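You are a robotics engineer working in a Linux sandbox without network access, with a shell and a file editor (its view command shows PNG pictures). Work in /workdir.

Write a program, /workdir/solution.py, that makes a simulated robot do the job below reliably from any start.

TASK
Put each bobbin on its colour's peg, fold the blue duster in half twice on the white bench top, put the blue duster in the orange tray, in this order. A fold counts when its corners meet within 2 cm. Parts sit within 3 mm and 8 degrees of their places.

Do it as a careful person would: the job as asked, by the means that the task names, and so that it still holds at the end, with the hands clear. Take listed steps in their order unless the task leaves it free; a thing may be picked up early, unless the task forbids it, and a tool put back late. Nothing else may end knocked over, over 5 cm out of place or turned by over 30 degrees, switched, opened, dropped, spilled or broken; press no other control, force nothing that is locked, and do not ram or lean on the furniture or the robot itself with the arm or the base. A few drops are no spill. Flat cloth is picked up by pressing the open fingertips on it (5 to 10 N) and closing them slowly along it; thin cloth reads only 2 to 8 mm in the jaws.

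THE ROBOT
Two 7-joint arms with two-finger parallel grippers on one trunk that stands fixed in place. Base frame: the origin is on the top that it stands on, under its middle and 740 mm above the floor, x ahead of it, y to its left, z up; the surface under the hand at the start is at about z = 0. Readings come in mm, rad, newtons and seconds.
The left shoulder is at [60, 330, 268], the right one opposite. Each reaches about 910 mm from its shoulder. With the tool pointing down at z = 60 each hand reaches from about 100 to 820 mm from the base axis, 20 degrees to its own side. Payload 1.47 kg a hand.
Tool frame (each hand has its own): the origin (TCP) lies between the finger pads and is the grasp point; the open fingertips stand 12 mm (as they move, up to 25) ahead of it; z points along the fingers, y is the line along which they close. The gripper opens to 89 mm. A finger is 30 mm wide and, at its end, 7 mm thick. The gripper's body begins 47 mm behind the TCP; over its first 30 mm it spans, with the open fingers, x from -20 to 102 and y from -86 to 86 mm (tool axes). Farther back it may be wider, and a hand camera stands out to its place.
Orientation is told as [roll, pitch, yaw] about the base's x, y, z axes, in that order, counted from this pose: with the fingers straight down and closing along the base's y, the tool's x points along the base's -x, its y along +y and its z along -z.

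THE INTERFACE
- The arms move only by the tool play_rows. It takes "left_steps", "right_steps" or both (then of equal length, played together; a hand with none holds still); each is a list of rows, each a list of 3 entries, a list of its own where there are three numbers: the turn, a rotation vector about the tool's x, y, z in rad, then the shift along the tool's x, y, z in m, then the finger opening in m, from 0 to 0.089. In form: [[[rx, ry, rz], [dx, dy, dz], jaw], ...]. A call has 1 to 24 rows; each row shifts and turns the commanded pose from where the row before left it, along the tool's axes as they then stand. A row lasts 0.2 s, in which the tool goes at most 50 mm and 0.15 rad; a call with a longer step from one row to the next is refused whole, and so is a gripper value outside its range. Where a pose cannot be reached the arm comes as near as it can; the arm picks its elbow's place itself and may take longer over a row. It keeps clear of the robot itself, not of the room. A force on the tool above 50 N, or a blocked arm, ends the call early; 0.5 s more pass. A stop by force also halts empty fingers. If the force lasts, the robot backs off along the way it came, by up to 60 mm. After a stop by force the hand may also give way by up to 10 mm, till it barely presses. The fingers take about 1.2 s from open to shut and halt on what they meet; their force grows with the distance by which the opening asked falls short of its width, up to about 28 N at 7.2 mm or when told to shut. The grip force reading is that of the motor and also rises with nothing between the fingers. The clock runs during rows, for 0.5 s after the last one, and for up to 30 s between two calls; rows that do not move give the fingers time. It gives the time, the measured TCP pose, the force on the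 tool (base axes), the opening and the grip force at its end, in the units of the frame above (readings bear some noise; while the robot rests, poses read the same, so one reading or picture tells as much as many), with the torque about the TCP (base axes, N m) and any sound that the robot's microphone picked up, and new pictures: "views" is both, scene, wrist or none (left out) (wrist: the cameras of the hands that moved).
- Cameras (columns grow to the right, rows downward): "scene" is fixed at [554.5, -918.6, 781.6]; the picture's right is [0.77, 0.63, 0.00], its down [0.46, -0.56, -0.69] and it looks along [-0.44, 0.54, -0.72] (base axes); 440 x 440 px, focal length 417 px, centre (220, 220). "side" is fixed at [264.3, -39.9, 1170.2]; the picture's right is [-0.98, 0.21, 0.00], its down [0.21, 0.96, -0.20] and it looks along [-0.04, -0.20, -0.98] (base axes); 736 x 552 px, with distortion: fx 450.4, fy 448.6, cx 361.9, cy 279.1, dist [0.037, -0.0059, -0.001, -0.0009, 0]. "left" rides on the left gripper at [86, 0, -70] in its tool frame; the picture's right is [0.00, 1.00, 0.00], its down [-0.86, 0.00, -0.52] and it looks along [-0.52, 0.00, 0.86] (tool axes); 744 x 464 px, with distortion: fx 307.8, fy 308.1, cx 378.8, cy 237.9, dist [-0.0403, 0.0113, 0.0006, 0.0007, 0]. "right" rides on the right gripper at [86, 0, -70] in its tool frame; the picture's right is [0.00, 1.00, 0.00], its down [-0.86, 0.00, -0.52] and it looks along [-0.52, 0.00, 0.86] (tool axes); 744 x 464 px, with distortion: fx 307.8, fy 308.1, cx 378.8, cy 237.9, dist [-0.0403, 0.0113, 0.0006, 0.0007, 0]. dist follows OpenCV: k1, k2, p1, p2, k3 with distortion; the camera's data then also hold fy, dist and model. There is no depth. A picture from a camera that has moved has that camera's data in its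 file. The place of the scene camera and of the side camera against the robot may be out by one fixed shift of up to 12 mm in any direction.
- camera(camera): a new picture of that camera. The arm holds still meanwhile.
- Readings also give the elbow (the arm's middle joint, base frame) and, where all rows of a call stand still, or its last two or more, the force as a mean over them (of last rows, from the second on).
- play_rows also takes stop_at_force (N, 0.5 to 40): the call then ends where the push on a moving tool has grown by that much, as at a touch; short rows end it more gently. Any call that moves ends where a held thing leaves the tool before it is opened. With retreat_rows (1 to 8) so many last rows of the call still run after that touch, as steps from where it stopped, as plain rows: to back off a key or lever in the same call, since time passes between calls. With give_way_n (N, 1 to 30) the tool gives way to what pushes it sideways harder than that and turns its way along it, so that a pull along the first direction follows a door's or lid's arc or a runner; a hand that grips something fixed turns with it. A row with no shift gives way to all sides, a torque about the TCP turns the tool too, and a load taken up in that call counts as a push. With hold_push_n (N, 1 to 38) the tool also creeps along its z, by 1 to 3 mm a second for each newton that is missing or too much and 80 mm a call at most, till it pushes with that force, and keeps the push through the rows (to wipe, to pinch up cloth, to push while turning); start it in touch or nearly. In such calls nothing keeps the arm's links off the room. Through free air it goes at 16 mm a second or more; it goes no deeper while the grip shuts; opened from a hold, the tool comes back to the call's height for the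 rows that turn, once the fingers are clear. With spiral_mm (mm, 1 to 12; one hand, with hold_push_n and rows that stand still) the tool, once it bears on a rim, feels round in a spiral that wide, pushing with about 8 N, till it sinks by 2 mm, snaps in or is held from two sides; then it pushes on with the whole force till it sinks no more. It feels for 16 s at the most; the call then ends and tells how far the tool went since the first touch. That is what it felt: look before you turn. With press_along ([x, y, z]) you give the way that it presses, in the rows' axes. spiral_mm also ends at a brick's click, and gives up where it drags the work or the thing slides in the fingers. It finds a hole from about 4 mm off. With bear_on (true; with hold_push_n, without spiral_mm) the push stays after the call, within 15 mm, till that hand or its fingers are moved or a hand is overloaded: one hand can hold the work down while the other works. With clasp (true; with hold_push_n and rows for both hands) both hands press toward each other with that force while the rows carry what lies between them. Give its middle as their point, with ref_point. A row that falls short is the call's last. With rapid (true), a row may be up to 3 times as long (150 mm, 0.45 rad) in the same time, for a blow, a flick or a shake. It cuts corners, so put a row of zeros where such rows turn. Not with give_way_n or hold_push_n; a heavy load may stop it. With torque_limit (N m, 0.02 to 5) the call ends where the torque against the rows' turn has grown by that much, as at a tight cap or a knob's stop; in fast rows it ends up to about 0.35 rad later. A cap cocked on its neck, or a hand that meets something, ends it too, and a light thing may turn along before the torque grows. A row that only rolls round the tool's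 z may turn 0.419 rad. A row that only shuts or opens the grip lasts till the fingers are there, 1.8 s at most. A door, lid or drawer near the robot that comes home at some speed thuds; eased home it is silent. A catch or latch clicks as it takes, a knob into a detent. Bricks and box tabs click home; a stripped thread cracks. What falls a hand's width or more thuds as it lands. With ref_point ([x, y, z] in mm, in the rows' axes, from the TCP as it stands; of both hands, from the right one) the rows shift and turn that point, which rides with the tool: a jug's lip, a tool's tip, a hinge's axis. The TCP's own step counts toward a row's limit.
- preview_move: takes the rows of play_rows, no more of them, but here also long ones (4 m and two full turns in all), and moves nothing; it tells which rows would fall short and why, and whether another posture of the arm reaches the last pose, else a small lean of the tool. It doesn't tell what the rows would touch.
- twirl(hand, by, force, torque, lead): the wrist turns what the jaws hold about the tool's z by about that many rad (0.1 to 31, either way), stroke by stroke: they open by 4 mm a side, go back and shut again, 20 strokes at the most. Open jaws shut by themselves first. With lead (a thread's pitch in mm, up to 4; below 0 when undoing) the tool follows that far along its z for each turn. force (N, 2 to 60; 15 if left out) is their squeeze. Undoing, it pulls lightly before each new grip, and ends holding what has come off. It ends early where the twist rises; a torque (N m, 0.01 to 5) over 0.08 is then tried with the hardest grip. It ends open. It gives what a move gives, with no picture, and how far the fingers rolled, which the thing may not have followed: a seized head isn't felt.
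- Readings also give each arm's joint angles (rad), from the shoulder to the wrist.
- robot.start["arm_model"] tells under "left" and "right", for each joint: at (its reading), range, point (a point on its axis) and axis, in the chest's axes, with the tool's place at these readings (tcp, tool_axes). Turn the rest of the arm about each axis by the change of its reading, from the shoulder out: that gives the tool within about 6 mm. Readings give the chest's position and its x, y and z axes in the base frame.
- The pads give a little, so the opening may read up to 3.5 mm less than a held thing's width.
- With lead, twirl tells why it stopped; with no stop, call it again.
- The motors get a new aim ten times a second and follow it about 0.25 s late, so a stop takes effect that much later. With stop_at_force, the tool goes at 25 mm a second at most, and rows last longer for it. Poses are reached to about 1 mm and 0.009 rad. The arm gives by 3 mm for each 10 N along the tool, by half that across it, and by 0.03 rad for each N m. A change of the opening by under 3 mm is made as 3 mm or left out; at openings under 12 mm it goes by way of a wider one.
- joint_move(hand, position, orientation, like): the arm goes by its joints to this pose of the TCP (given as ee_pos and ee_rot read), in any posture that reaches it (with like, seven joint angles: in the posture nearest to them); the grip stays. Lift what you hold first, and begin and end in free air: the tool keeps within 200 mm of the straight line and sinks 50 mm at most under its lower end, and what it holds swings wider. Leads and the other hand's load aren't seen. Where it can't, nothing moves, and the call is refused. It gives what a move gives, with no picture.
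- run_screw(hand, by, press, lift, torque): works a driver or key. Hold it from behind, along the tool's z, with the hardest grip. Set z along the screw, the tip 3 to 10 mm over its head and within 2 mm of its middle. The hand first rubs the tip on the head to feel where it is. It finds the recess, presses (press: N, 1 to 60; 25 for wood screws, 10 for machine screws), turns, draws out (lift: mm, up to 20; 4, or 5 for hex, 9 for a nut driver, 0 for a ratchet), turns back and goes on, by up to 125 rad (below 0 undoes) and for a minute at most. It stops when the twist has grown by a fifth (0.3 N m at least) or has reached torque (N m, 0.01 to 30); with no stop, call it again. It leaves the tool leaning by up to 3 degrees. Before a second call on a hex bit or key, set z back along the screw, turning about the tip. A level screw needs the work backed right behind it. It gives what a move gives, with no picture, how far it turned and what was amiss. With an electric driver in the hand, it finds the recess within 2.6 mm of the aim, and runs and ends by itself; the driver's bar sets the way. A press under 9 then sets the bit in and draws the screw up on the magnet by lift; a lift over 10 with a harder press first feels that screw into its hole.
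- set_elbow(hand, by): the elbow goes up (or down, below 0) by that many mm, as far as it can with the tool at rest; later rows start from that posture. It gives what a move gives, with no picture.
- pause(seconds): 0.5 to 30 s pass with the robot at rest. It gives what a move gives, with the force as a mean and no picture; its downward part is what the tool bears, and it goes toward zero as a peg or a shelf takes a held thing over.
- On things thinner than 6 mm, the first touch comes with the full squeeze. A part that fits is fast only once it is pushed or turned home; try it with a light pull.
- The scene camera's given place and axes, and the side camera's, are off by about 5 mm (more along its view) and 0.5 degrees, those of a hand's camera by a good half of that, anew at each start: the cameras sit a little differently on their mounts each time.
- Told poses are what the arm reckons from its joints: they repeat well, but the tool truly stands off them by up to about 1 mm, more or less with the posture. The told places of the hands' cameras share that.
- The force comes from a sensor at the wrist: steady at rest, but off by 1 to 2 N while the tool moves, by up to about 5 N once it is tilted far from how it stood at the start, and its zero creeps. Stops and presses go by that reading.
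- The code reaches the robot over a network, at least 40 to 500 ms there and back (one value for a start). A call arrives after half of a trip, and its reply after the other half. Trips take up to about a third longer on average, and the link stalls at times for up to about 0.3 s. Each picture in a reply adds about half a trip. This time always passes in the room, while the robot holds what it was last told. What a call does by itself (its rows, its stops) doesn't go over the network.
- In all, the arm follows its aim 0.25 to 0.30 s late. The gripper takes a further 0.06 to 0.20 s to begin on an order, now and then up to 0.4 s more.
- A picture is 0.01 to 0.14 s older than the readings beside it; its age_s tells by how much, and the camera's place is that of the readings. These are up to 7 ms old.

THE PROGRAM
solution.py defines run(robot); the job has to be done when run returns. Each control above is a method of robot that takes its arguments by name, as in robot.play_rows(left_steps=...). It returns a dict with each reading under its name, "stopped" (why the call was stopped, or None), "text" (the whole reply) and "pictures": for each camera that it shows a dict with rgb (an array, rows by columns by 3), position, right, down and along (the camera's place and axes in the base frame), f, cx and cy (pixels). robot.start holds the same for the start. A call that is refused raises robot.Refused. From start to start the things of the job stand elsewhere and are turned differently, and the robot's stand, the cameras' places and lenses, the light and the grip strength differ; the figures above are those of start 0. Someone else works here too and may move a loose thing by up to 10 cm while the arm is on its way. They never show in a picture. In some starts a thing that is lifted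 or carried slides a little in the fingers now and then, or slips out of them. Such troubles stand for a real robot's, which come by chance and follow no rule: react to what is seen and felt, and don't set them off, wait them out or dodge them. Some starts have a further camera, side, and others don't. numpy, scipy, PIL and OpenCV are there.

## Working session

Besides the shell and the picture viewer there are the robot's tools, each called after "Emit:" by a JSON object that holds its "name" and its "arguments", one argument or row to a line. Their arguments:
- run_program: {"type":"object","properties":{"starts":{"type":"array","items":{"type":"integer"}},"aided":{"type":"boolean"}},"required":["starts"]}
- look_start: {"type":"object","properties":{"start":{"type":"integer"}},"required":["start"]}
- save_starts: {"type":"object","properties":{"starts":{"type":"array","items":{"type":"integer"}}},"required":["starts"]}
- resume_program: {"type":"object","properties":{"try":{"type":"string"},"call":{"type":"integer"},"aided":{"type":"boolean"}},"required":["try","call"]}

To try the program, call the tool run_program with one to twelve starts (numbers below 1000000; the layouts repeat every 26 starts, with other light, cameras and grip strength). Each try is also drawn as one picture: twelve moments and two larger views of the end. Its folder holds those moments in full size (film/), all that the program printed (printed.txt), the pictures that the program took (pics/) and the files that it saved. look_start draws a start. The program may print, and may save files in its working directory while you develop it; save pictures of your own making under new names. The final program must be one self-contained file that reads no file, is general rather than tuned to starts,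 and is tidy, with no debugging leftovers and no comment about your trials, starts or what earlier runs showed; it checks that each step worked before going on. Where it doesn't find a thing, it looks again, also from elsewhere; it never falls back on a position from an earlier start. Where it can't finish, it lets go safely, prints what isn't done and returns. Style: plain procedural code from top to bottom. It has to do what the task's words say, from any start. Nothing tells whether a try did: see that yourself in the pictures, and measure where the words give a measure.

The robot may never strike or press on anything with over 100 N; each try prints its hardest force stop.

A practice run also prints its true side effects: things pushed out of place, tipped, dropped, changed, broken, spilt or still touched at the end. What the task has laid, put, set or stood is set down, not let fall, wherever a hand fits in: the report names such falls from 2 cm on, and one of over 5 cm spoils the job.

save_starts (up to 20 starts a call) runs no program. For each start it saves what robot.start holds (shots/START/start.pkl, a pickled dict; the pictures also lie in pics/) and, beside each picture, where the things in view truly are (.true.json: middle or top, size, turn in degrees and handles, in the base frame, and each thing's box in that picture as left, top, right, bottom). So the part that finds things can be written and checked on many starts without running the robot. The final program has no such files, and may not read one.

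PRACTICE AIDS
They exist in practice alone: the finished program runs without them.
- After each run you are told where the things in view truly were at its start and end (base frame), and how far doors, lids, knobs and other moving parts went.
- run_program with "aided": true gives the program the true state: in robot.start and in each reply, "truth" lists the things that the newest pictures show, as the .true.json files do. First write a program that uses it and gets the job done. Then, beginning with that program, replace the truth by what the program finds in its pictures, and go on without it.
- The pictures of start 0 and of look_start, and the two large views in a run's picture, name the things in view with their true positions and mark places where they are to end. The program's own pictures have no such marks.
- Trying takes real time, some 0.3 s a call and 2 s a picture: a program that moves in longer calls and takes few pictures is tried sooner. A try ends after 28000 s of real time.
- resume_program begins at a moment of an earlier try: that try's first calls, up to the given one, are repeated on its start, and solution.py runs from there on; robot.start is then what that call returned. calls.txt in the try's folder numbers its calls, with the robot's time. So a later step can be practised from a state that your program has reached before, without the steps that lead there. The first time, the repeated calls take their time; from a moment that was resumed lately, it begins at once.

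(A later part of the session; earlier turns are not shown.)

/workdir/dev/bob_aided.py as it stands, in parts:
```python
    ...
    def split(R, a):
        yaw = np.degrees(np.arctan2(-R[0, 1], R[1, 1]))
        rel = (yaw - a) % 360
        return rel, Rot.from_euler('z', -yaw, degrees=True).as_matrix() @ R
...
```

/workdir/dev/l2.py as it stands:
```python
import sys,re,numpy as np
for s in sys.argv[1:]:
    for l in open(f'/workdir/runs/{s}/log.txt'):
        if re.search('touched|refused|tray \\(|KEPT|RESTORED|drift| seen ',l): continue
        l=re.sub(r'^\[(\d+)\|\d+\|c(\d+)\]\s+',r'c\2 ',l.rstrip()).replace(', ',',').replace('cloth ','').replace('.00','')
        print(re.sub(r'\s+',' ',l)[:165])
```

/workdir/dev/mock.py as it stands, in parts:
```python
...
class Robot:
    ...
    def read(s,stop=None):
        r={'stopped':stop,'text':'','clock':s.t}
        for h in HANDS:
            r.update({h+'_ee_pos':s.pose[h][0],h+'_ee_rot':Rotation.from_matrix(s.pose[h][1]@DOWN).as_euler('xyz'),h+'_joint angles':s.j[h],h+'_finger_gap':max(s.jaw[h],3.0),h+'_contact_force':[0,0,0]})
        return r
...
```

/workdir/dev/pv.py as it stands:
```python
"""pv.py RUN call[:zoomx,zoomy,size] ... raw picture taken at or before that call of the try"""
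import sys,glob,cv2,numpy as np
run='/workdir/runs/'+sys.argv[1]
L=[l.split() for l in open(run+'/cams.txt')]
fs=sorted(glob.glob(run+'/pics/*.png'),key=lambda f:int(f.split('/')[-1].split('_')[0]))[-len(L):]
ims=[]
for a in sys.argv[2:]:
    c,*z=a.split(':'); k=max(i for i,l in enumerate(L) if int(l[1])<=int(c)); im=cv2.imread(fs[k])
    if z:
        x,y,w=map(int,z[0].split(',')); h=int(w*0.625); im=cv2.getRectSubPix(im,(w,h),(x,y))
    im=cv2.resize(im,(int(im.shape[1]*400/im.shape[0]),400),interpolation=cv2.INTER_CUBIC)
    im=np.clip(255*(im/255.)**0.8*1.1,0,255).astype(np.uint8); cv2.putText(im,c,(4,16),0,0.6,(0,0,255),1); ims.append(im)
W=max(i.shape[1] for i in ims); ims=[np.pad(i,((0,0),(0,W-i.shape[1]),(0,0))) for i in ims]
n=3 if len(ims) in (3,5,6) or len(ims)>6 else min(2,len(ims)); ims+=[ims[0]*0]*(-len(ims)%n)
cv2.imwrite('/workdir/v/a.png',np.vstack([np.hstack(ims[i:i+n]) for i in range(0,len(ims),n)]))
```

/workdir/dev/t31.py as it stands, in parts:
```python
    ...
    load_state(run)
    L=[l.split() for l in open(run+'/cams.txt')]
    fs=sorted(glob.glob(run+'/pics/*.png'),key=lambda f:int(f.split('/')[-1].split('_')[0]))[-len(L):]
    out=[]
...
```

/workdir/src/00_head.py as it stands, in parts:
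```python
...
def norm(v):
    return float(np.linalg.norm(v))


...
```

```bash
cd /workdir && cat > dev/l3.py <<'E'
"""fold attempts only"""
import sys,re,numpy as np
for s in sys.argv[1:]:
    L=[re.sub(r'\s+',' ',re.sub(r'^\[(\d+)\|\d+\|c(\d+)\]\s+',r'c\2 ',l.rstrip()).replace(', ',',').replace('cloth ','').replace('.00','')) for l in open(f'/workdir/runs/{s}/log.txt')]
    rounds=[[]]
    for l in L:
        if re.match(r'c\d+ survey \(\(',l): rounds.append([])
        rounds[-1].append(l)
    print('==',s)
    prev=False
    for r in rounds[1:]:
        fold=any(re.match(r'c\d+ (edge|ends)',l) for l in r)
        if fold or prev:
            for l in r if fold else r[:1]:
                if re.search(r'^c\d+ (survey|pinched|ridge|scooped|STOPPED|ends)',l):
                    l=re.sub(r' 0\.\d+ top \d+','',l); l=re.sub(r' [lr]=\[\d+,-?\d+,3\d\d\]/(59|60)\.\d','',l)
                    print(l[:150])
        prev=fold
E
python3 dev/l3.py 035_start28 035_start35 035_start67 035_start47
```

```text
== 035_start28
c229 survey ((201,-483,3),(164,-125,13),(357,-57,4),(444,-441,1))
c241 pinched left ((202,-483,3),(177,-118,19),(343,-53,4),(444,-435,1)) l=[176,-112,7]/3.2
c251 pinched right ((230,-479,3),(177,-118,19),(350,-59,4),(431,-445,1)) l=[176,-112,7]/3.2 r=[257,-461,6]/2.3
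c255 ridge hangs ((435,-420,40),(482,-89,221),(496,-64,27),(486,-458,27)) l=[482,-82,207]/3.2 r=[483,-439,208]/2.3
c258 ridge laid ((311,-450,1),(254,-88,25),(435,-65,4),(435,-461,1)) l=[255,-81,13]/3.2 r=[255,-440,11]/2.3
c270 survey ((314,-449,3),(238,-84,4),(435,-65,4),(435,-461,1))
c319 survey ((419,-500,1),(413,-110,1),(181,-113,5),(200,-491,3))
c331 pinched left ((417,-491,1),(384,-99,1),(211,-111,6),(199,-487,3)) l=[226,-126,5]/2.3
c341 pinched right ((396,-500,1),(386,-105,1),(210,-111,6),(230,-491,7)) l=[226,-127,5]/2.3 r=[232,-490,7]/2.3
c345 ridge hangs ((474,-449,40),(476,-62,51),(478,-50,32),(467,-439,12)) l=[483,-79,209]/2.3 r=[483,-442,206]/2.3
c348 ridge laid ((406,-453,1),(411,-63,3),(428,-53,3),(434,-446,6)) l=[253,-77,13]/2.3 r=[253,-441,14]/2.3
c360 survey ((407,-453,2),(412,-63,3),(428,-53,3),(435,-446,5))
c372 pinched left ((380,-440,2),(386,-69,3),(400,-56,3),(409,-437,5)) l=[245,-253,4]/3.9
c383 pinched right ((410,-414,4),(413,-108,3),(426,-85,3),(436,-408,3)) l=[246,-255,9]/3.7 r=[415,-251,7]/3.7
c387 ridge hangs ((214,-211,40),(223,-222,51),(229,-244,32),(218,-240,41)) l=[216,-52,200]/3.7 r=[217,-219,200]/3.7
c390 ridge down ((262,-211,22),(303,-231,4),(283,-239,1),(266,-237,24)) l=[423,-53,16]/3.7 r=[424,-219,14]/3.7
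c392 ridge laid ((292,-213,7),(333,-231,1),(286,-240,1),(294,-238,5)) l=[454,-52,10]/3.7 r=[454,-218,11]/3.7
c403 survey ((290,-212,6),(331,-232,1),(285,-240,1),(292,-238,5))
c411 ends 460.91 ([486.5 -69. ],[ 489.5 -193. ])
c420 scooped ((302,-217,6),(336,-233,1),(290,-242,1),(304,-243,6)) l=[468,-69,10]/5.3 r=[468,-193,10]/4.8
c426 ridge hangs ((423,44,69),(450,35,93),(458,27,56),(429,14,71)) l=[426,188,236]/4.8 r=[426,64,236]/3.7
c429 ridge laid ((360,46,6),(343,36,13),(378,26,21),(362,20,8)) l=[206,186,17]/4.8 r=[208,66,19]/4.4
c442 survey ((359,44,6),(342,34,13),(377,23,21),(361,17,8))
== 035_start35
c211 survey ((416,-84,1),(462,-473,2),(186,-500,3),(190,-122,8))
c223 pinched left ((387,-71,1),(461,-460,3),(187,-497,3),(221,-118,5)) l=[227,-121,6]/2.3
c233 pinched right ((386,-84,1),(416,-478,2),(218,-499,3),(221,-118,5)) l=[227,-122,6]/2.3 r=[274,-479,6]/2.9
c237 ridge hangs ((488,-63,49),(515,-453,69),(477,-454,32),(481,-66,34)) l=[482,-80,209]/2.3 r=[483,-442,208]/2.9
c240 ridge laid ((409,-65,6),(392,-459,4),(422,-458,1),(423,-65,7)) l=[255,-80,13]/2.3 r=[253,-442,13]/2.9
c252 survey ((416,-62,6),(393,-455,4),(422,-455,1),(431,-63,7))
c264 pinched left ((386,-70,6),(365,-445,4),(394,-449,1),(402,-69,7)) l=[249,-256,5]/3.6
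c275 pinched right ((400,-84,6),(393,-423,5),(420,-423,1),(416,-86,7)) l=[249,-256,10]/3.6 r=[408,-258,7]/12.0
c279 ridge hangs ((219,-206,16),(201,-228,45),(210,-242,44),(214,-219,13)) l=[216,-57,199]/3.6 r=[216,-214,200]/3.9
c282 ridge down ((262,-205,1),(268,-228,11),(264,-238,1),(238,-214,1)) l=[422,-58,15]/3.6 r=[422,-215,15]/3.9
c284 ridge laid ((294,-207,1),(298,-228,11),(295,-239,1),(270,-216,1)) l=[453,-57,11]/3.6 r=[454,-215,12]/3.9
c295 survey ((293,-207,1),(298,-228,10),(295,-239,1),(269,-216,1))
c303 ends 459.74 ([476. -73.1],[ 471.5 -214.3])
c314 pinched right ((275,-189,1),(276,-209,10),(274,-220,1),(249,-196,1)) r=[298,-66,21]/3.1
c332 pinched left ((290,-270,14),(230,-558,5),(239,-568,1),(290,-270,54)) l=[284,-270,15]/2.9 r=[303,-584,21]/3.1
c366 survey ((206,-58,1),(178,-374,1),(144,-400,1),(204,-50,11))
== 035_start67
c337 survey ((235,-211,3),(236,169,3),(457,200,4),(499,-181,19))
c348 pinched left ((236,-208,3),(270,173,7),(428,214,5),(499,-168,18)) l=[272,166,7]/2.4
c358 pinched right ((262,-208,3),(270,173,7),(431,208,4),(477,-178,18)) l=[272,166,7]/2.4 r=[312,-189,8]/12.4
c362 ridge hangs ((509,-207,28),(505,177,30),(530,182,44),(554,-194,45)) l=[529,162,208]/2.4 r=[527,-197,207]/12.4
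c365 ridge laid ((478,-209,1),(475,184,2),(459,185,12),(462,-202,20)) l=[300,162,14]/2.4 r=[299,-196,11]/12.4
c376 survey ((478,-209,1),(475,184,1),(459,185,13),(462,-202,20))
c388 pinched left ((445,-207,1),(454,178,1),(438,178,13),(431,-198,20)) l=[297,-16,7]/3.6
c399 pinched right ((477,-176,1),(483,148,2),(469,150,13),(462,-168,20)) l=[297,-16,8]/3.1 r=[461,-13,5]/4.3
c403 ridge hangs ((253,-25,37),(250,-34,43),(283,-35,40),(235,-7,50)) l=[268,153,200]/3.1 r=[267,-13,200]/4.3
c406 ridge down ((311,-28,6),(315,-38,5),(338,-43,1),(320,-13,22)) l=[474,152,15]/3.1 r=[474,-13,15]/4.3
c408 ridge laid ((343,-30,6),(347,-40,6),(369,-45,1),(352,-14,22)) l=[506,152,11]/3.1 r=[506,-12,11]/4.3
c420 survey ((342,-30,6),(346,-41,6),(368,-45,1),(351,-14,22))
c429 ends 512.36 ([528.5 132.3],[539. 8.4])
c438 scooped ((352,-30,7),(352,-40,5),(373,-44,1),(361,-14,23)) l=[520,132,11]/5.2 r=[519,9,9]/4.8
c444 ridge hangs ((481,274,67),(481,267,60),(500,256,76),(465,288,79)) l=[482,431,236]/3.6 r=[481,307,236]/4.3
c447 ridge laid ((409,267,5),(418,256,5),(407,251,19),(408,290,5)) l=[264,431,21]/4.0 r=[262,308,20]/4.3
c471 survey ((409,267,5),(418,256,6),(407,249,12),(407,290,5))
== 035_start47
c214 survey ((221,-502,10),(189,-138,2),(415,-86,4),(470,-478,7))
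c226 pinched left ((221,-502,10),(212,-140,2),(386,-78,4),(473,-466,7)) l=[228,-127,7]/2.6
c236 pinched right ((246,-500,9),(212,-141,2),(389,-85,4),(449,-479,6)) l=[228,-127,7]/2.6 r=[280,-485,7]/11.5
c240 ridge hangs ((467,-458,28),(464,-85,25),(497,-62,43),(498,-450,42)) l=[483,-76,209]/2.6 r=[483,-437,207]/11.5
c243 ridge laid ((431,-460,1),(450,-68,1),(417,-58,8),(419,-455,8)) l=[254,-75,12]/2.6 r=[253,-436,12]/12.2
c255 survey ((432,-460,1),(450,-68,1),(417,-58,8),(420,-455,8))
c267 pinched left ((388,-456,1),(420,-73,1),(386,-69,7),(377,-448,8)) l=[252,-259,5]/4.5
c278 pinched right ((424,-432,1),(442,-101,1),(412,-98,8),(414,-423,8)) l=[254,-260,9]/4.5 r=[424,-263,7]/2.9
c282 ridge hangs ((224,-203,8),(204,-230,47),(232,-202,33),(188,-207,44)) l=[216,-46,201]/4.5 r=[217,-216,200]/2.9
c285 ridge down ((228,-201,1),(273,-229,20),(269,-210,1),(266,-209,11)) l=[422,-47,15]/4.5 r=[422,-216,15]/2.9
c287 ridge laid ((259,-200,1),(302,-228,21),(298,-210,1),(297,-208,11)) l=[454,-47,11]/4.5 r=[454,-216,11]/2.9
c298 survey ((258,-200,1),(301,-228,20),(298,-210,1),(297,-208,11))
```

```bash
cd /workdir && ls dev; ls runs | sed 's/_start.*//' | uniq -c | tr '\n' ' '; for f in dev/e[1-8].py dev/x*.py; do echo "--- $f $(wc -l < $f) $(stat -c %y $f | cut -c12-16)"; grep -E '^def |"""' $f | head -8 | cut -c1-150; done
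```

```text
bob_aided.py
ch.py
e1.py
e10.py
e2.py
e3.py
e4.py
e5.py
e6.py
e7.py
e8.py
e9.py
kin0.py
l2.py
l3.py
lg.py
lib0.py
mock.py
off.py
prelude.py
pv.py
src_013
src_033
st.py
t1.py
t10.py
t11.py
t12.py
t13.py
t14.py
t15.py
t16.py
t17.py
t18.py
t19.py
t2.py
t20.py
t21.py
t22.py
t23.py
t24.py
t3.py
t30.py
t31.py
t32.py
t4.py
t5.py
t6.py
t7.py
t8.py
t9.py
vis0.py
x1.py
x10.py
x11.py
x12.py
x13.py
x2.py
x3.py
x4.py
x5.py
x6.py
x7.py
x8.py
x9.py
      1 003       6 004       1 005       6 006       8 007       6 008       1 009       1 010      12 011      12 012      12 013       1 014       1 015       1 016       1 017       1 018       1 019       1 020       1 021       1 022       1 023       1 024       1 025       1 026       1 027       1 028       1 029       1 030       1 031       1 032       1 033       1 034      12 035 --- dev/e1.py 17 13:08
def run(robot):
--- dev/e2.py 17 13:12
def run(robot):
--- dev/e3.py 16 13:17
def run(robot):
--- dev/e4.py 16 13:19
def run(robot):
--- dev/e5.py 96 14:00
def find_tray(view):
def overview(hand, xy, z=400):
def nearest_yaw(hand, xy, closing):
def pinch(hand, xy, closing, jaw=60.0, push=7, top=90, rows=10):
def carry_axes(hand, place):
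def drag_lay(hand, first, direction, length, laid):
def tip_of(outline, direction):
def cloth_stage():
--- dev/e6.py 92 14:20
def overview(hand, xy, z=400):
def nearest_yaw(hand, xy, closing):
def pinch(hand, xy, closing, jaw=60.0, push=7, top=60, rows=10, lift=50):
def forces():
def both(x, yc, half, z, yaws, lean=0):
def play(poses, **o):
def scene():
def hang_and_lay(front, yc, halves):
--- dev/e7.py 11 15:04
def run(robot):
--- dev/e8.py 16 16:52
def take_from_heap(duster):
def run(robot):
--- dev/x1.py 7 19:08
def run(robot):
--- dev/x10.py 17 21:18
def spread_true():
def lay_forward(y):
def run(robot):
--- dev/x11.py 10 21:45
def spread_true():
def run(robot):
--- dev/x12.py 17 21:55
def spread_true():
def edge_axes(hand, roll, lean=30):
def run(robot):
--- dev/x13.py 8 22:32
def run(robot):
--- dev/x2.py 17 19:22
def feel(hand, tag):
def staged(hand, xy, yaw, jaw, stages):
def run(robot):
--- dev/x3.py 27 19:32
def corners_true():
def trial(hand, mode, jaw, push, rows, inside=15, i=0, j=1):
def run(robot):
--- dev/x4.py 6 19:53
def run(robot):
--- dev/x5.py 19 20:08
def spread_true():
def regrip(duster, jaw, inside, roll, end=18):
def run(robot):
--- dev/x6.py 27 20:32
def spread_true():
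def trial(hand, jaw, inside, roll, end, push):
def run(robot):
--- dev/x7.py 31 20:44
def spread_true():
def lay(duster, jaw=70.0):
def run(robot):
--- dev/x8.py 29 20:57
def spread_true():
def lay(duster):
def run(robot):
--- dev/x9.py 25 21:08
def spread_true():
def lay(duster, hand="right"):
def run(robot):
```

```bash
cd /workdir && python3 dev/pv.py 035_start28 319 360 403 442 && python3 - <<'E'
import cv2
print(cv2.imread('/workdir/v/a.png').shape)
E
```

```text
(800, 1282, 3)
```

View /workdir/v/a.png

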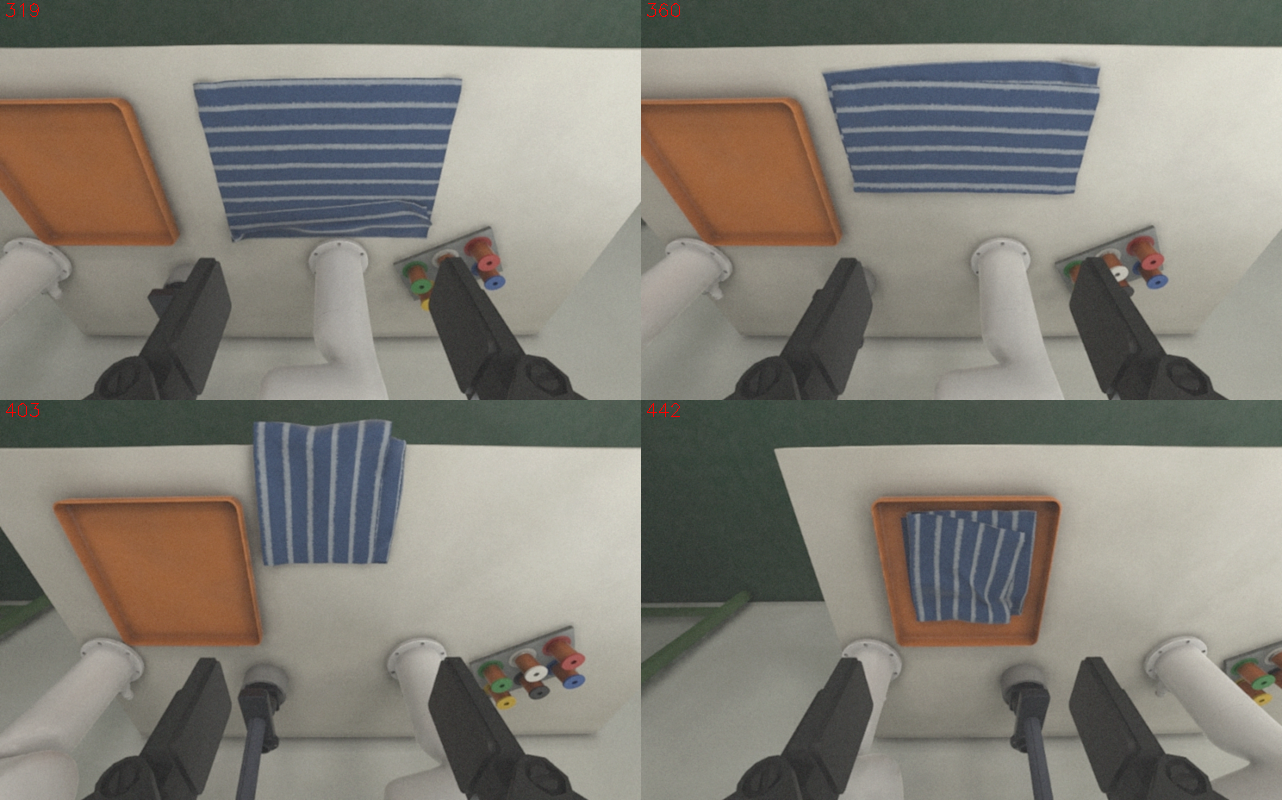

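```bash
cd /workdir && cat dev/x3.py; python3 dev/l2.py 019_start6 | cut -c1-170 | head -40; python3 dev/l3.py 035_start30 035_start31 035_start33 035_start26 | grep -v -E "ridge (down|hangs)|pinched left" | cut -c1-130
```

```text
def corners_true():
    now["robot"].camera(camera="scene"); return np.array(_TRUTH['blue duster']['own_corners'], float)
def trial(hand, mode, jaw, push, rows, inside=15, i=0, j=1):
    c = corners_true(); along = unit((c[i] - c[j])[:2]); inward = across(along); mid = (c[i] + c[j])[:2] / 2
    length = norm(c[i] - c[j])
    go(hand, at(place_of(hand), 100))
    d = see_duster(look(hand)); near = d["outline"][np.abs((d["outline"] - mid) @ along) < 10]; mid = mid + inward * ((near - mid) @ inward).min()
    xy = mid + (inside if mode == "P" else jaw / 2 - 8) * inward
    axes = pointing(heading(inward) % 360 - (0 if mode == "P" else 90))
    go(hand, at(xy, 42), axes, jaw, least=3)
    go(hand, at(xy, 5), axes, step=5.0, stop_at_force=3)
    go(hand, least=2, hold_push_n=push)
    go(hand, jaw=0.0, least=rows, hold_push_n=push)
    f = now["reading"][hand + "_contact_force"][2]; low = place_of(hand); g0 = gap_of(hand)
    go(hand, low + 12 * UP, step=9.0); look(hand)
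    c = corners_true(); tip = place_of(hand) + 25 * axes_of(hand)[:, 2]
    a, b = norm(c[i] - tip), norm(c[j] - tip)
    trace("trial", mode, jaw, push, rows, "len", round(length), "off", round((low[:2] - xy) @ along, 1), "F", f, "gap", g0, gap_of(hand), "e", round(a - b), "g", round(391 - a - b))
    go(hand, low, step=6.0)
    go(hand, jaw=jaw if mode == "X" else 88.0, least=8, hold_push_n=5)
    go(hand, at(low, 50))
@guard
def run(robot):
    begin(robot); restore(); adopt()
    travel("right", vec(450, -260, 118), pointing(180))
    for t in TRIALS: trial("right", *t)
TRIALS = [("P", 60, 7, 10), ("P", 75, 7, 12), ("P", 60, 10, 10), ("P", 88, 10, 14), ("P", 44, 10, 10), ("P", 75, 10, 20), ("P", 60, 5, 10), ("P", 75, 10, 6)]
c11 trial P 60 7 10 len 391 off 0.70 F 7.10 gap 5.90 2.90 e -6 g 51
c24 trial P 75 7 12 len 369 off -0.30 F 6.70 gap 2.90 2.90 e 4 g 69
c37 trial P 60 10 10 len 338 off 0.80 F 9.60 gap 2.40 2.40 e 3 g 65
c50 trial P 88 10 14 len 333 off 0.80 F 9.70 gap 70.40 58.70 e -25 g 124
c63 trial P 44 10 10 len 265 off 0.70 F 8.80 gap 3.30 3.30 e 44 g 106
c76 trial P 75 10 20 len 310 off 0.60 F 9.90 gap 3.30 3.30 e 15 g 78
c89 trial P 60 5 10 len 312 off 0.20 F 6.10 gap 2.90 2.90 e 4 g 66
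c102 trial P 75 10 6 len 319 off 1.20 F 11.30 gap 3.30 3.30 e 11 g 71
== 035_start30
c233 survey ((228,-388,5),(244,-34,2),(415,42,4),(490,-343,8))
c255 pinched right ((267,-383,17),(249,-30,21),(392,45,4),(462,-344,8)) l=[232,-3,7]/3.2 r=[299,-347,12]/3.2
c262 ridge laid ((345,-318,3),(308,30,29),(465,77,4),(459,-319,7)) l=[301,62,13]/3.2 r=[303,-289,11]/3.2
c274 survey ((347,-317,3),(282,35,14),(465,77,4),(462,-318,8))
c323 survey ((467,-459,1),(523,-96,-34),(232,-19,21),(241,-400,2))
c345 pinched right ((458,-461,1),(522,-84,6),(262,-21,19),(268,-396,3)) l=[330,-53,6]/2.9 r=[289,-406,9]/11.2
c352 ridge laid ((476,-331,1),(496,50,11),(423,92,3),(439,-305,1)) l=[301,65,12]/2.9 r=[303,-292,12]/2.9
c364 survey ((476,-331,1),(496,50,11),(423,92,3),(440,-305,1))
== 035_start31
c213 survey ((248,-372,3),(243,-83,12),(441,21,5),(511,-369,5))
c235 pinched right ((274,-372,3),(259,-85,21),(421,19,4),(485,-371,5)) l=[259,-34,6]/12.5 r=[322,-376,7]/2.3
c242 ridge laid ((478,-408,1),(478,-28,20),(468,-20,23),(468,-411,7)) l=[309,-35,11]/12.5 r=[308,-381,12]/2.9
c254 survey ((479,-407,1),(478,-28,20),(468,-20,23),(470,-410,7))
c277 pinched right ((491,-378,1),(479,-55,19),(470,-48,23),(484,-380,8)) l=[306,-204,8]/2.9 r=[463,-213,7]/12.5
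c286 ridge laid ((342,-205,9),(353,-157,1),(367,-181,1),(349,-198,29)) l=[506,-4,12]/2.3 r=[506,-163,11]/3.9
c297 survey ((341,-204,10),(353,-157,1),(367,-181,1),(348,-198,29))
c533 survey ((450,-462,6),(250,-401,12),(223,-32,2),(495,-80,1))
c555 pinched right ((418,-463,7),(264,-399,29),(246,-35,8),(468,-74,1)) l=[302,-68,6]/2.3 r=[261,-413,11]/3.6
c562 ridge laid ((467,-414,7),(312,-364,26),(397,-11,6),(478,-24,1)) l=[307,-33,13]/2.3 r=[309,-383,12]/3.6
c574 survey ((467,-414,7),(281,-366,14),(397,-12,7),(478,-24,1))
c597 pinched right ((478,-382,7),(271,-350,5),(366,-31,5),(472,-55,1)) l=[305,-215,10]/3.1 r=[457,-219,6]/3.6
c606 ridge laid ((339,-170,11),(323,-79,2),(340,-79,2),(358,-179,13)) l=[507,-7,10]/3.1 r=[507,-160,11]/3.9
c617 survey ((337,-170,11),(322,-80,2),(340,-79,2),(355,-180,12))
c625 ends 512.47 ([539. -25.1],[ 533.6 -165.9])
c634 scooped ((339,-164,12),(327,-80,4),(341,-78,3),(358,-174,13)) l=[519,-25,10]/7.3 r=[519,-166,10]/2.9
c643 ridge laid ((431,122,5),(442,224,22),(464,240,25),(435,123,6)) l=[262,256,17]/3.6 r=[260,116,16]/2.9
c656 survey ((433,115,5),(442,223,23),(470,234,34),(436,116,7))
== 035_start33
c600 survey ((382,-43,1),(426,-424,10),(192,-485,1),(200,-142,2))
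c622 pinched right ((353,-45,1),(395,-431,10),(226,-478,1),(211,-146,12)) l=[194,-86,6]/2.2 r=[240,-434,8]/3.0
c629 ridge laid ((419,-73,6),(405,-457,12),(413,-478,1),(420,-97,13)) l=[256,-86,11]/2.2 r=[256,-439,13]/3.0
c641 survey ((419,-73,6),(406,-457,12),(413,-477,1),(420,-97,13))
c664 pinched right ((419,-105,7),(405,-432,12),(411,-453,1),(415,-115,11)) l=[245,-273,10]/13.7 r=[398,-274,7]/11.5
c673 ridge laid ((301,-252,8),(298,-230,18),(259,-206,1),(288,-190,1)) l=[454,-63,10]/12.9 r=[454,-215,11]/3.0
c684 survey ((301,-253,8),(298,-230,18),(259,-206,1),(288,-190,1))
c692 ends 460.83 ([481.3 -81.9],[ 482. -217.1])
c701 scooped ((303,-251,8),(310,-230,17),(264,-204,4),(291,-190,1)) l=[468,-82,10]/3.3 r=[468,-217,9]/3.3
c710 ridge laid ((386,45,5),(338,40,5),(415,136,35),(364,155,43)) l=[207,190,19]/3.3 r=[206,57,16]/3.3
c722 survey ((385,41,5),(333,35,5),(416,133,37),(364,151,40))
c731 ends 461 ([384.5 229.4],[383. 70.4])
c742 pinched right ((375,23,5),(314,17,5),(404,115,38),(360,139,39)) r=[209,55,21]/11.1
c781 pinched right ((207,-370,1),(281,-309,10),(211,-98,33),(316,-222,1)) l=[221,-91,23]/3.0 r=[245,-455,19]/4.1
c807 survey ((185,-431,1),(228,-350,2),(153,-118,9),(317,-271,1))
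== 035_start26
c442 survey ((377,-85,13),(410,-467,1),(191,-475,3),(195,-154,9))
c464 pinched right ((350,-80,11),(384,-468,1),(203,-470,3),(203,-158,17)) l=[195,-110,7]/3.6 r=[222,-473,8]/2.3
c471 ridge laid ((415,-62,10),(418,-451,1),(328,-438,1),(256,-128,26)) l=[258,-80,13]/3.6 r=[257,-443,13]/2.3
c483 survey ((415,-63,10),(418,-451,1),(328,-438,1),(239,-120,2))
c494 STOPPED play_rows stopped in row 1 (left hand): the held thing left the tool; the commanded pose is now the measured one (241
c507 survey ((414,-63,10),(396,-450,1),(312,-431,1),(230,-148,10))
```

```bash
cd /workdir && cat > dev/l4.py <<'E'
"""one line per spreading round"""
import sys,re,glob,ast,numpy as np
def parse(l):
    m=re.search(r'cloth (\w+(?: \w+)?) (\(\(.*\)\)) ([\d.]+) top (\d+)(.*)',l)
    if not m: return None
    c=np.array(ast.literal_eval(m[2]),float); h={k:(np.array(ast.literal_eval(v),float),float(g)) for k,v,g in re.findall(r'([lr])=(\[[^\]]*\])/([\d.]+)',m[5])}
    return m[1],c,float(m[3]),h
def held(c,h,k):
    d=np.linalg.norm(c-h[k][0],axis=1); return f"{k}{d.argmin()}:{d.min():.0f}"+('J' if h[k][1]>8 else '')
for s in sys.argv[1:]:
  for d in sorted(glob.glob(f'/workdir/runs/{s}*')):
    print('==',d.split('/')[-1]); out=''
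    for l in open(d+'/log.txt'):
        p=parse(l); call=re.match(r'\[\d+\|\d+\|c(\d+)',l)
        if 'STOPPED' in l and out: out+=' !'+('slip' if 'left the tool' in l else 'stop')
        if '] edge ' in l and 'FOLD' not in out: out+=' FOLD'
        if not p: continue
        tag,c,op,h=p
        if tag=='survey':
            if out: print(out)
            out=f"c{call[1]} {op:.2f}"
        elif 'FOLD' in out: continue
        elif tag.startswith('pinched'): out+=' '+held(c,h,tag[8])
        elif tag=='hanging': out+=' H'
        elif tag=='taut': out+=f" T{np.linalg.norm(h['l'][0]-h['r'][0]):.0f}"
        elif tag=='spread': out+=' S'
    print(out)
E
python3 dev/l4.py 035 | awk '{ if (length($0)<12 && $1 !~ /==/) {n++} else { if (n) printf "(%d idle) ", n; n=0; printf "%s%s", ($1=="==" ? "\n" : " | "), $0 } }'
```

```text
== 035_start26 | c147 0.29 r0:75J H l1:29 T408 r2:33 T290 S | c221 0.66 l0:2 r3:60 T335 S | c270 0.58 r1:1 H l3:24 T482 r2:13 T306 S | c344 0.71 l0:5 r1:42 T319 S | c393 0.70 l3:29 r2:1 T324 S | c442 0.70 FOLD | c483 0.47 FOLD !slip | c507 0.48 l0:11 r1:2 T328 S | c556 0.77 r3:28 H l1:18 T438 r0:3 T264 S | c630 0.73 l2:31 r3:21 T320 S | c679 0.67 l1:17 | c715 0.65 l1:9J r0:30 T276 S(1 idle) 
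== 035_start28 | c154 0.21 r3:37 H l1:12 T440 r0:0 T333 S | c229 0.73 FOLD | c270 0.50 l2:4 r3:1 T343 S | c319 0.75 FOLD | c360 0.52 FOLD | c403 0.27 FOLD(1 idle)  | c460 0.26 r1:123 H | c500 0.25 r0:131 H l2:38 T336 r0:102 T353 S | c574 0.24 r0:74 | c606 0.24 r1:18 H l0:41 T205 r1:25 T241 S(1 idle) 
== 035_start30 | c159 0.24 r3:11 H l1:6 T463 r0:1 T336 S | c233 0.70 FOLD | c274 0.49 l2:5 r3:9 T355 S | c323 0.83 FOLD | c364 0.57 l1:10 r0:6 T326 S | c412 0.79 l2:21 r3:6 T345 S | c460 0.76 r1:16 H l3:5 T488 r0:4 T340 S | c534 0.79 l2:5 r1:27 T352 S | c582 0.77 l3:6 r0:22 T336 S | c630 0.79 l2:25 r1:25 T351 S | c678 0.76 r3:1 H l1:22 T487 r0:38 T325 S(1 idle) 
== 035_start31 | c139 0.27 r3:24 H l1:4 T485 r0:3 T316 S | c213 0.71 FOLD | c254 0.50 FOLD | c297 0.27 r0:15 H | c331 0.25 r2:49 H l1:92 T196 r2:53 T290 S | c407 0.38 l0:8J r1:26 T306 S | c457 0.27 r0:20 H l2:9 T367 r1:23 T352 S | c533 0.77 FOLD | c574 0.49 FOLD | c617 0.28 FOLD(1 idle) 
== 035_start33 | c201 0.19 r2:30 H l0:16 T417 r3:32 T329 S | c276 0.33 r2:11 H l0:33 T488 r1:2 T316 S | c350 0.37 r0:16 H l2:7 T490 r1:5 T301 S | c425 0.36 l2:22 | c461 0.35 r2:19 H l0:41 l0:37 T458 r1:10 T337 S | c551 0.64 l3:3 r2:3 T317 S | c600 0.72 FOLD | c641 0.50 FOLD | c684 0.27 FOLD | c722 0.28 r1:113J H l2:17 T373 r0:95 T355 S(1 idle) 
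== 035_start35 | c136 0.25 r1:27 H l3:8 T467 r2:2 T344 S | c211 0.79 FOLD | c252 0.50 FOLD | c295 0.25 r0:127 H l0:6 T389 | c366 0.40 l0:126J r1:74 T352 S | c415 0.21 r0:21 H l2:24 T369 r1:8 T341 S | c489 0.78 l3:9 r0:1 T352 S | c538 0.79 l2:1 r1:10 T342 S | c587 0.79 l3:2 r0:7J T354 S | c636 0.79 r1:10 H l3:12 T487 r2:5 T316 S(1 idle) 
== 035_start37 | c136 0.24 r3:28 H l1:1 T457 r0:53 r2:43 r0:52 | c226 0.42 r2:49 H l0:45 T323 r3:15 T250 S | c301 0.28 r0:11 H l2:7 T403 !slip r0:58 T353 S | c374 0.35 r2:33 H l0:29 T443 r2:14 T354 S | c448 0.28 r2:5 H | c480 0.31 r0:22 H l2:5 T466 r3:15 T346 S | c553 0.60 l1:43 r0:5 T260 S(1 idle) 
== 035_start40(1 idle)  | c151 0.20 r2:87 H l0:27 T377 r3:30 T203 !slip S | c217 0.27 r0:18 H !slip l2:34 l2:27 T470 r1:1 T334 S | c306 0.70 l3:35 r0:3 T321 S | c355 0.79 l2:4 r1:3 T332 S | c403 0.79 FOLD !slip | c437 0.42 l3:21J r0:1 T351 S | c486 0.75 r1:2 H l3:16 T485 r2:1 T322 S | c563 0.74 l0:15 r1:37 T307 S | c612 0.71 r2:5J H l0:31 T487 r3:38 T239 S(1 idle) 
== 035_start43 | c178 0.25 r1:26 H l3:2 T455 r2:4 T342 S | c253 0.77 l0:13 r1:37 T283 S | c302 0.77 l3:4 r2:1 T346 S | c351 0.75 l0:2 r1:23 T307 S | c400 0.76 r3:2 H l1:7 T487 | c463 0.67 r1:30 H l3:16 T468 r0:40 T248 S | c542 0.68 l2:4 r1:12 T319 S | c592 0.74 l3:26 r0:1 T339 S(12 idle) 
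== 035_start47 | c139 0.20 r3:3 H l1:3 T487 r0:3 T338 S | c214 0.77 FOLD | c255 0.52 FOLD | c298 0.29 r1:18 H | c332 0.26 r0:5 H l2:85 T366 r0:23 T352 S | c398 0.37 l2:36 r3:162 T301 S | c447 0.26 l2:27 r0:11 T353 S | c496 0.32 r3:56 H(1 idle)  | c540 0.28 r3:23 H l2:17 T336 r0:42 T354 S(1 idle) 
== 035_start67 | c265 0.21 r3:20 H l1:4 T486 r0:4 T338 S | c337 0.77 FOLD | c376 0.51 FOLD | c420 0.25 FOLD(21 idle) 
== 035_start76 | c175 0.24 r1:17 H l3:4 T454 r2:1 T338 S | c249 0.72 FOLD | c271 0.72 FOLD | c293 0.72 FOLD | c315 0.72 FOLD | c337 0.72 FOLD | c359 0.72 FOLD | c381 0.72 FOLD | c403 0.72 FOLD | c425 0.72 FOLD | c447 0.72 FOLD | c469 0.72 FOLD | c491 0.72 FOLD | c513 0.72 FOLD | c535 0.72 FOLD | c557 0.72 FOLD | c579 0.72 FOLD | c601 0.72 FOLD | c623 0.72 FOLD | c645 0.72 FOLD
```

```bash
cd /workdir && cat > dev/mv.py <<'E'
"""mv.py RUN start:call ... crops round the blue duster in the picture taken at or before that call"""
import sys,glob,cv2,numpy as np
ims=[]; S=int(sys.argv[2])
for a in sys.argv[3:]:
    s,c=a.split(':'); run=f'/workdir/runs/{sys.argv[1]}_start{s}'
    L=[l.split() for l in open(run+'/cams.txt')]
    fs=sorted(glob.glob(run+'/pics/*.png'),key=lambda f:int(f.split('/')[-1].split('_')[0]))[-len(L):]
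    k=max(i for i,l in enumerate(L) if int(l[1])<=int(c)); im=cv2.imread(fs[k])
    f=im.astype(float)+3; m=((f[...,0]/f[...,2]>1.35)&(f[...,0]/f[...,1]>1.12)&(f[...,0]>45)).astype(np.uint8)
    m=cv2.morphologyEx(m,cv2.MORPH_CLOSE,np.ones((9,9))); n,lab,st,_=cv2.connectedComponentsWithStats(m); x,y,w,h,_=st[1+st[1:,4].argmax()]
    W=int(max(w,h/0.75)*1.12)+8; im=cv2.getRectSubPix(im,(W,int(W*.75)),(x+w/2,y+h/2))
    im=cv2.resize(im,(S,S*3//4),interpolation=cv2.INTER_CUBIC); im=np.clip(255*(im/255.)**0.8*1.1,0,255).astype(np.uint8)
    cv2.putText(im,a,(4,16),0,0.55,(0,0,255),1); ims.append(im)
n=max(1,1400//S); ims+=[ims[0]*0]*(-len(ims)%n if len(ims)>n else 0)
cv2.imwrite('/workdir/v/a.png',np.vstack([np.hstack(ims[i:i+n]) for i in range(0,len(ims),n)]))
E
python3 dev/mv.py 035 340 26:221 26:344 26:393 26:556 26:630 26:679 30:412 30:460 30:534 35:489 35:538 43:253 43:302 43:351 40:306 40:355
```

```text
(no output)
```

View /workdir/v/a.png

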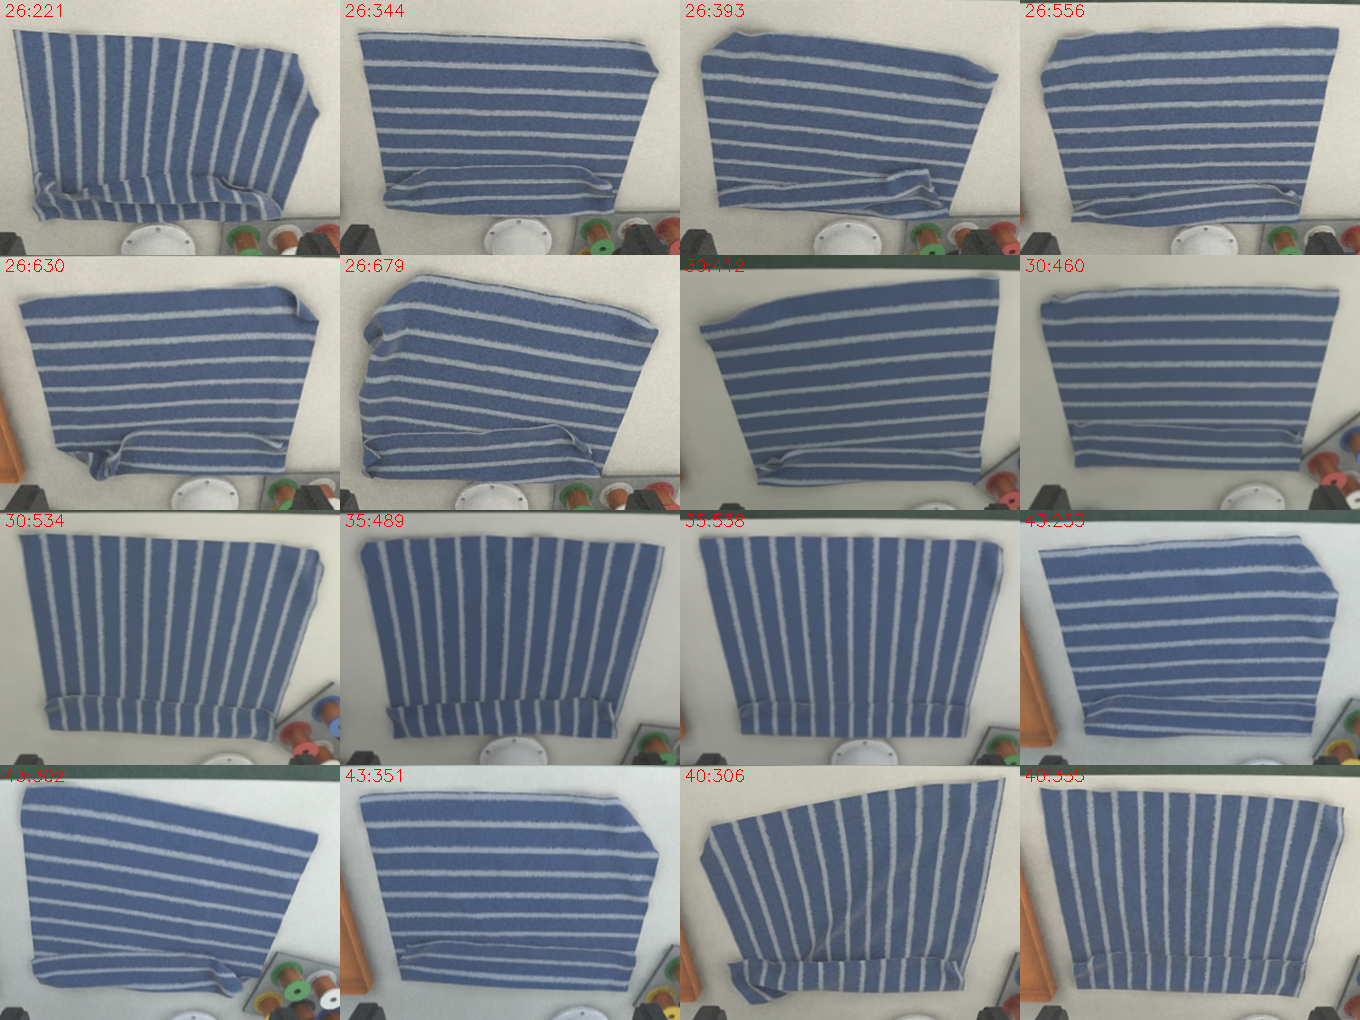

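```bash
cd /workdir && cat > dev/l5.py <<'E'
import sys,re,glob,ast,numpy as np
exec(open('/workdir/dev/l4.py').read().split('for s in sys.argv')[0])
for d in sorted(glob.glob(f'/workdir/runs/{sys.argv[1]}*')):
    last={}; n=0; out=[]
    for l in open(d+'/log.txt'):
        p=parse(l); call=re.match(r'\[\d+\|\d+\|c(\d+)',l)
        if not p: continue
        tag,c,op,h=p
        if tag.startswith('pinched'):
            k=tag[8]; dd=np.linalg.norm(c-h[k][0],axis=1)
            if dd.min()<45: last[dd.argmin()]=(int(call[1]),int(dd.min()),h[k][1])
        if tag=='taut' and 'l' in h and 'r' in h:
            dl,dr=(np.linalg.norm(c-h[k][0],axis=1) for k in 'lr')
            if max(dl.min(),dr.min())<30 and (dl.argmin()-dr.argmin())%2:
                s=f"c{call[1]}"
                for i,k in ((dl.argmin(),'l'),(dr.argmin(),'r')):
                    j=[j for j in range(4) if (j-i)%2 and j not in (dl.argmin(),dr.argmin())][0]
                    s+=f" {j}:z{c[j,2]:.0f}"+(f"(p{last[j][1]})" if j in last else '(-)')
                out.append(s)
    print(d[-2:],' | '.join(out))
E
python3 dev/l5.py 035; python3 dev/pv.py 035_start26 321:250,200,200 347 359 
```

```text
26 c321 0:z53(p1) 1:z93(p1) | c533 3:z82(p29) 2:z52(p19) | c607 2:z53(p19) 3:z72(p28) | c741 2:z143(p31) 3:z105(p21)
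28 c206 2:z112(-) 3:z35(p37) | c296 1:z52(p13) 0:z41(p32)
30 c210 2:z95(-) 3:z33(p11) | c299 1:z8(p34) 0:z60(p1) | c389 2:z59(p5) 3:z30(p24) | c437 1:z75(p10) 0:z53(p6) | c511 2:z32(p20) 1:z63(p16) | c559 3:z38(p5) 0:z69(p4) | c607 2:z37(p5) 1:z74(p26) | c655 3:z50(p5) 0:z79(p22)
31 c190 2:z86(-) 3:z33(p24) | c509 3:z51(p24) 0:z74(p20)
33 c402 3:z403(p31) 0:z54(p16) | c528 3:z132(p31) 2:z63(p18) | c577 0:z92(p37) 1:z48(p10)
35 c188 0:z47(-) 1:z35(p26) | c466 3:z57(p6) 0:z49(p21) | c515 2:z36(p24) 1:z48(p8) | c564 3:z41(p9) 0:z37(p1) | c613 2:z30(p1) 1:z55(p10) | c688 0:z75(p6) 1:z51(p10)
37 c530 1:z153(p1) 0:z65(p21)
40 c283 3:z116(p30) 0:z42(p17) | c380 3:z56(p35) 0:z64(p3) | c463 2:z70(p3) 1:z45(p26) | c540 0:z50(p1) 1:z48(p2)
43 c230 0:z41(-) 1:z40(p26) | c328 0:z53(p13) 1:z40(p37) | c376 3:z49(p3) 2:z73(p1) | c518 2:z57(p1) 1:z56(p30) | c568 3:z48(p15) 0:z62(p40) | c618 2:z89(p4) 1:z52(p11)
47 c191 2:z46(-) 3:z29(p3) | c571 1:z56(p18) 0:z179(p11)
67 c315 2:z49(-) 3:z34(p20)
76 c225 0:z43(-) 1:z33(p17)
```

View /workdir/v/a.png

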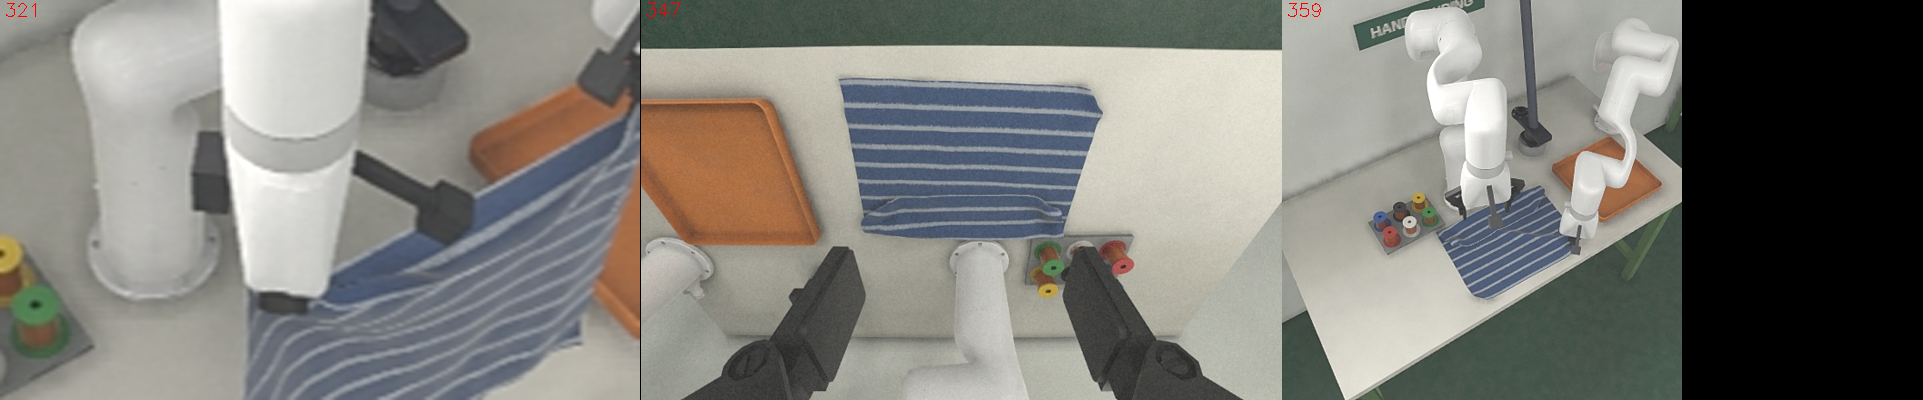

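```bash
cd /workdir && grep -E "corner (left|right)" runs/035_start43/log.txt runs/035_start26/log.txt runs/035_start35/log.txt | sed 's/.*start//; s/log.txt:\[[0-9]*|[0-9]*|/ /' | awk '{print $1,$2,$4,$5,$6,$7,$8,$9}' | tr '\n' ';' | cut -c1-2600
```

```text
43/ c181] right [247.8 -66.7] 0.24 ([252.7 -76.6],;43/ c199] left [ 413.1 -198. ] 0.95;43/ c220] right [ 475. -292.7] 0.90 ([;43/ c257] left [481.7 -6.8] 0.94 ([481.9 -6.5],;43/ c268] right [ 497.6 -328.1] 0.00 ([;43/ c307] left [503.6 -93.2] 0.20 ([502.1 -92.8],;43/ c318] right [ 450. -479.4] 0.72 ([;43/ c355] left [478.8 -11.5] 0.78 ([478.4 -12.1],;43/ c366] right [ 477.5 -330.5] 0.00 None;43/ c403] right [477.4 -73.9] 0.03 ([481.1 -78.9],;43/ c421] left [ 336.9 -118. ] 0.03;43/ c466] right [224.5 -14.3] 0.01 None ;43/ c484] left [ 328.3 -151.2] 0.32 ([;43/ c508] right [ 444. -209.2] 0.00 None;43/ c547] left [465.8 -59.4] 0.94 ([465.3 -59.2],;43/ c558] right [ 440.9 -425.6] 0.02 ([;43/ c597] left [443.2 -50.5] 0.00 ([444.4 -50.;43/ c608] right [ 459.5 -446.6] 0.90 ([;26/ c150] right [ 249.7 -327.1] 0.00 None;26/ c168] left [ 279.6 -219.9] 0.02 ([;26/ c188] right [ 341.4 -247.1] 0.00 None;26/ c226] left [ 411.1 -166.2] 0.99 ([;26/ c237] right [ 308.1 -546.2] 0.01 None;26/ c273] right [ 415.7 -191.2] 0.81 ([;26/ c291] left [ 279.3 -174.2] 0.01 ([;26/ c311] right [ 444.2 -306.6] 0.53 ([;26/ c349] left [ 420.1 -119.5] 0.93 ([;26/ c360] right [ 370.9 -513.5] 0.01 None;26/ c398] left [ 392.9 -135.3] 0.02 ([;26/ c409] right [ 371.4 -529.1] 0.39 ([;26/ c512] left [415.4 -63.8] 0.61 ([416. -66.],;26/ c523] right [ 394.8 -448. ] 0.23;26/ c559] right [ 423. -135.9] 0.01 ([;26/ c577] left [ 373.5 -199. ] 0.90;26/ c597] right [ 362.4 -236.6] 0.05 ([;26/ c635] left [408.7 -72.1] 0.66 ([407. -74.],;26/ c646] right [ 387.2 -463.6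] 0.01 ([;26/ c684] left [ 359.9 -169.6] 0.12 ([;26/ c695] right [ 361. -541.9] 0.13 None;26/ c720] left [ 359.3 -165.6] 0.00 ([;26/ c731] right [ 383.3 -515.5] 0.17 None;35/ c139] right [ 140.8 -125.9] 0.01 ([;35/ c157] left [ 357.5 -251.4] 0.97 ([;35/ c178] right [ 414.7 -338.7] 0.88 ([;35/ c307] right [281.9 -46. ] 0.17 ([282.8;35/ c325] left [ 290.7 -253.5] 0.49 ([;35/ c371] left [ 328.1 -117.6] 0.81 ([;35/ c382] right [ 217.1 -484.4] 0.38 ([;35/ c418] right [ 193. -103.9] 0.37 ([;35/ c436] left [ 364.2 -261.7] 0.00 ([;35/ c456] right [ 426.6 -245.8] 0.90 ([;35/ c494] left [ 416. -127.3] 0.04 ([;35/ c505] right [ 425.3 -512.8] 0.59 ([;35/ c543] left [ 439.8 -113.3] 0.92 ([;35/ c554] right [ 434.6 -492. ] 0.13;35/ c592] left [ 435.6 -122.6] 0.22 ([;35/ c603] right [ 411.5 -517.9] 0.52 ([;35/ c639] right [ 435.7 -497.4] 0.14 ([;35/ c658] left [ 259.7 -133.5] 0.18 None;35/ c678] right [ 387.3 -319.3] 0.98 ([;
```

```bash
cd /workdir && python3 dev/pv.py 035_start43 268:378,220,360 366:378,220,360 403:378,220,360 597:378,220,360 && cp v/a.png v/b.png && python3 dev/pv.py 035_start26 237:378,220,360 360:378,220,360 398:378,220,360 646:378,220,360 && python3 -c "
import cv2,numpy as np
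a=np.hstack([cv2.imread('/workdir/v/b.png'),cv2.imread('/workdir/v/a.png')]); cv2.imwrite('/workdir/v/a.png',cv2.resize(a,None,fx=0.62,fy=0.62,interpolation=cv2.INTER_AREA))"
```

```text
(no output)
```

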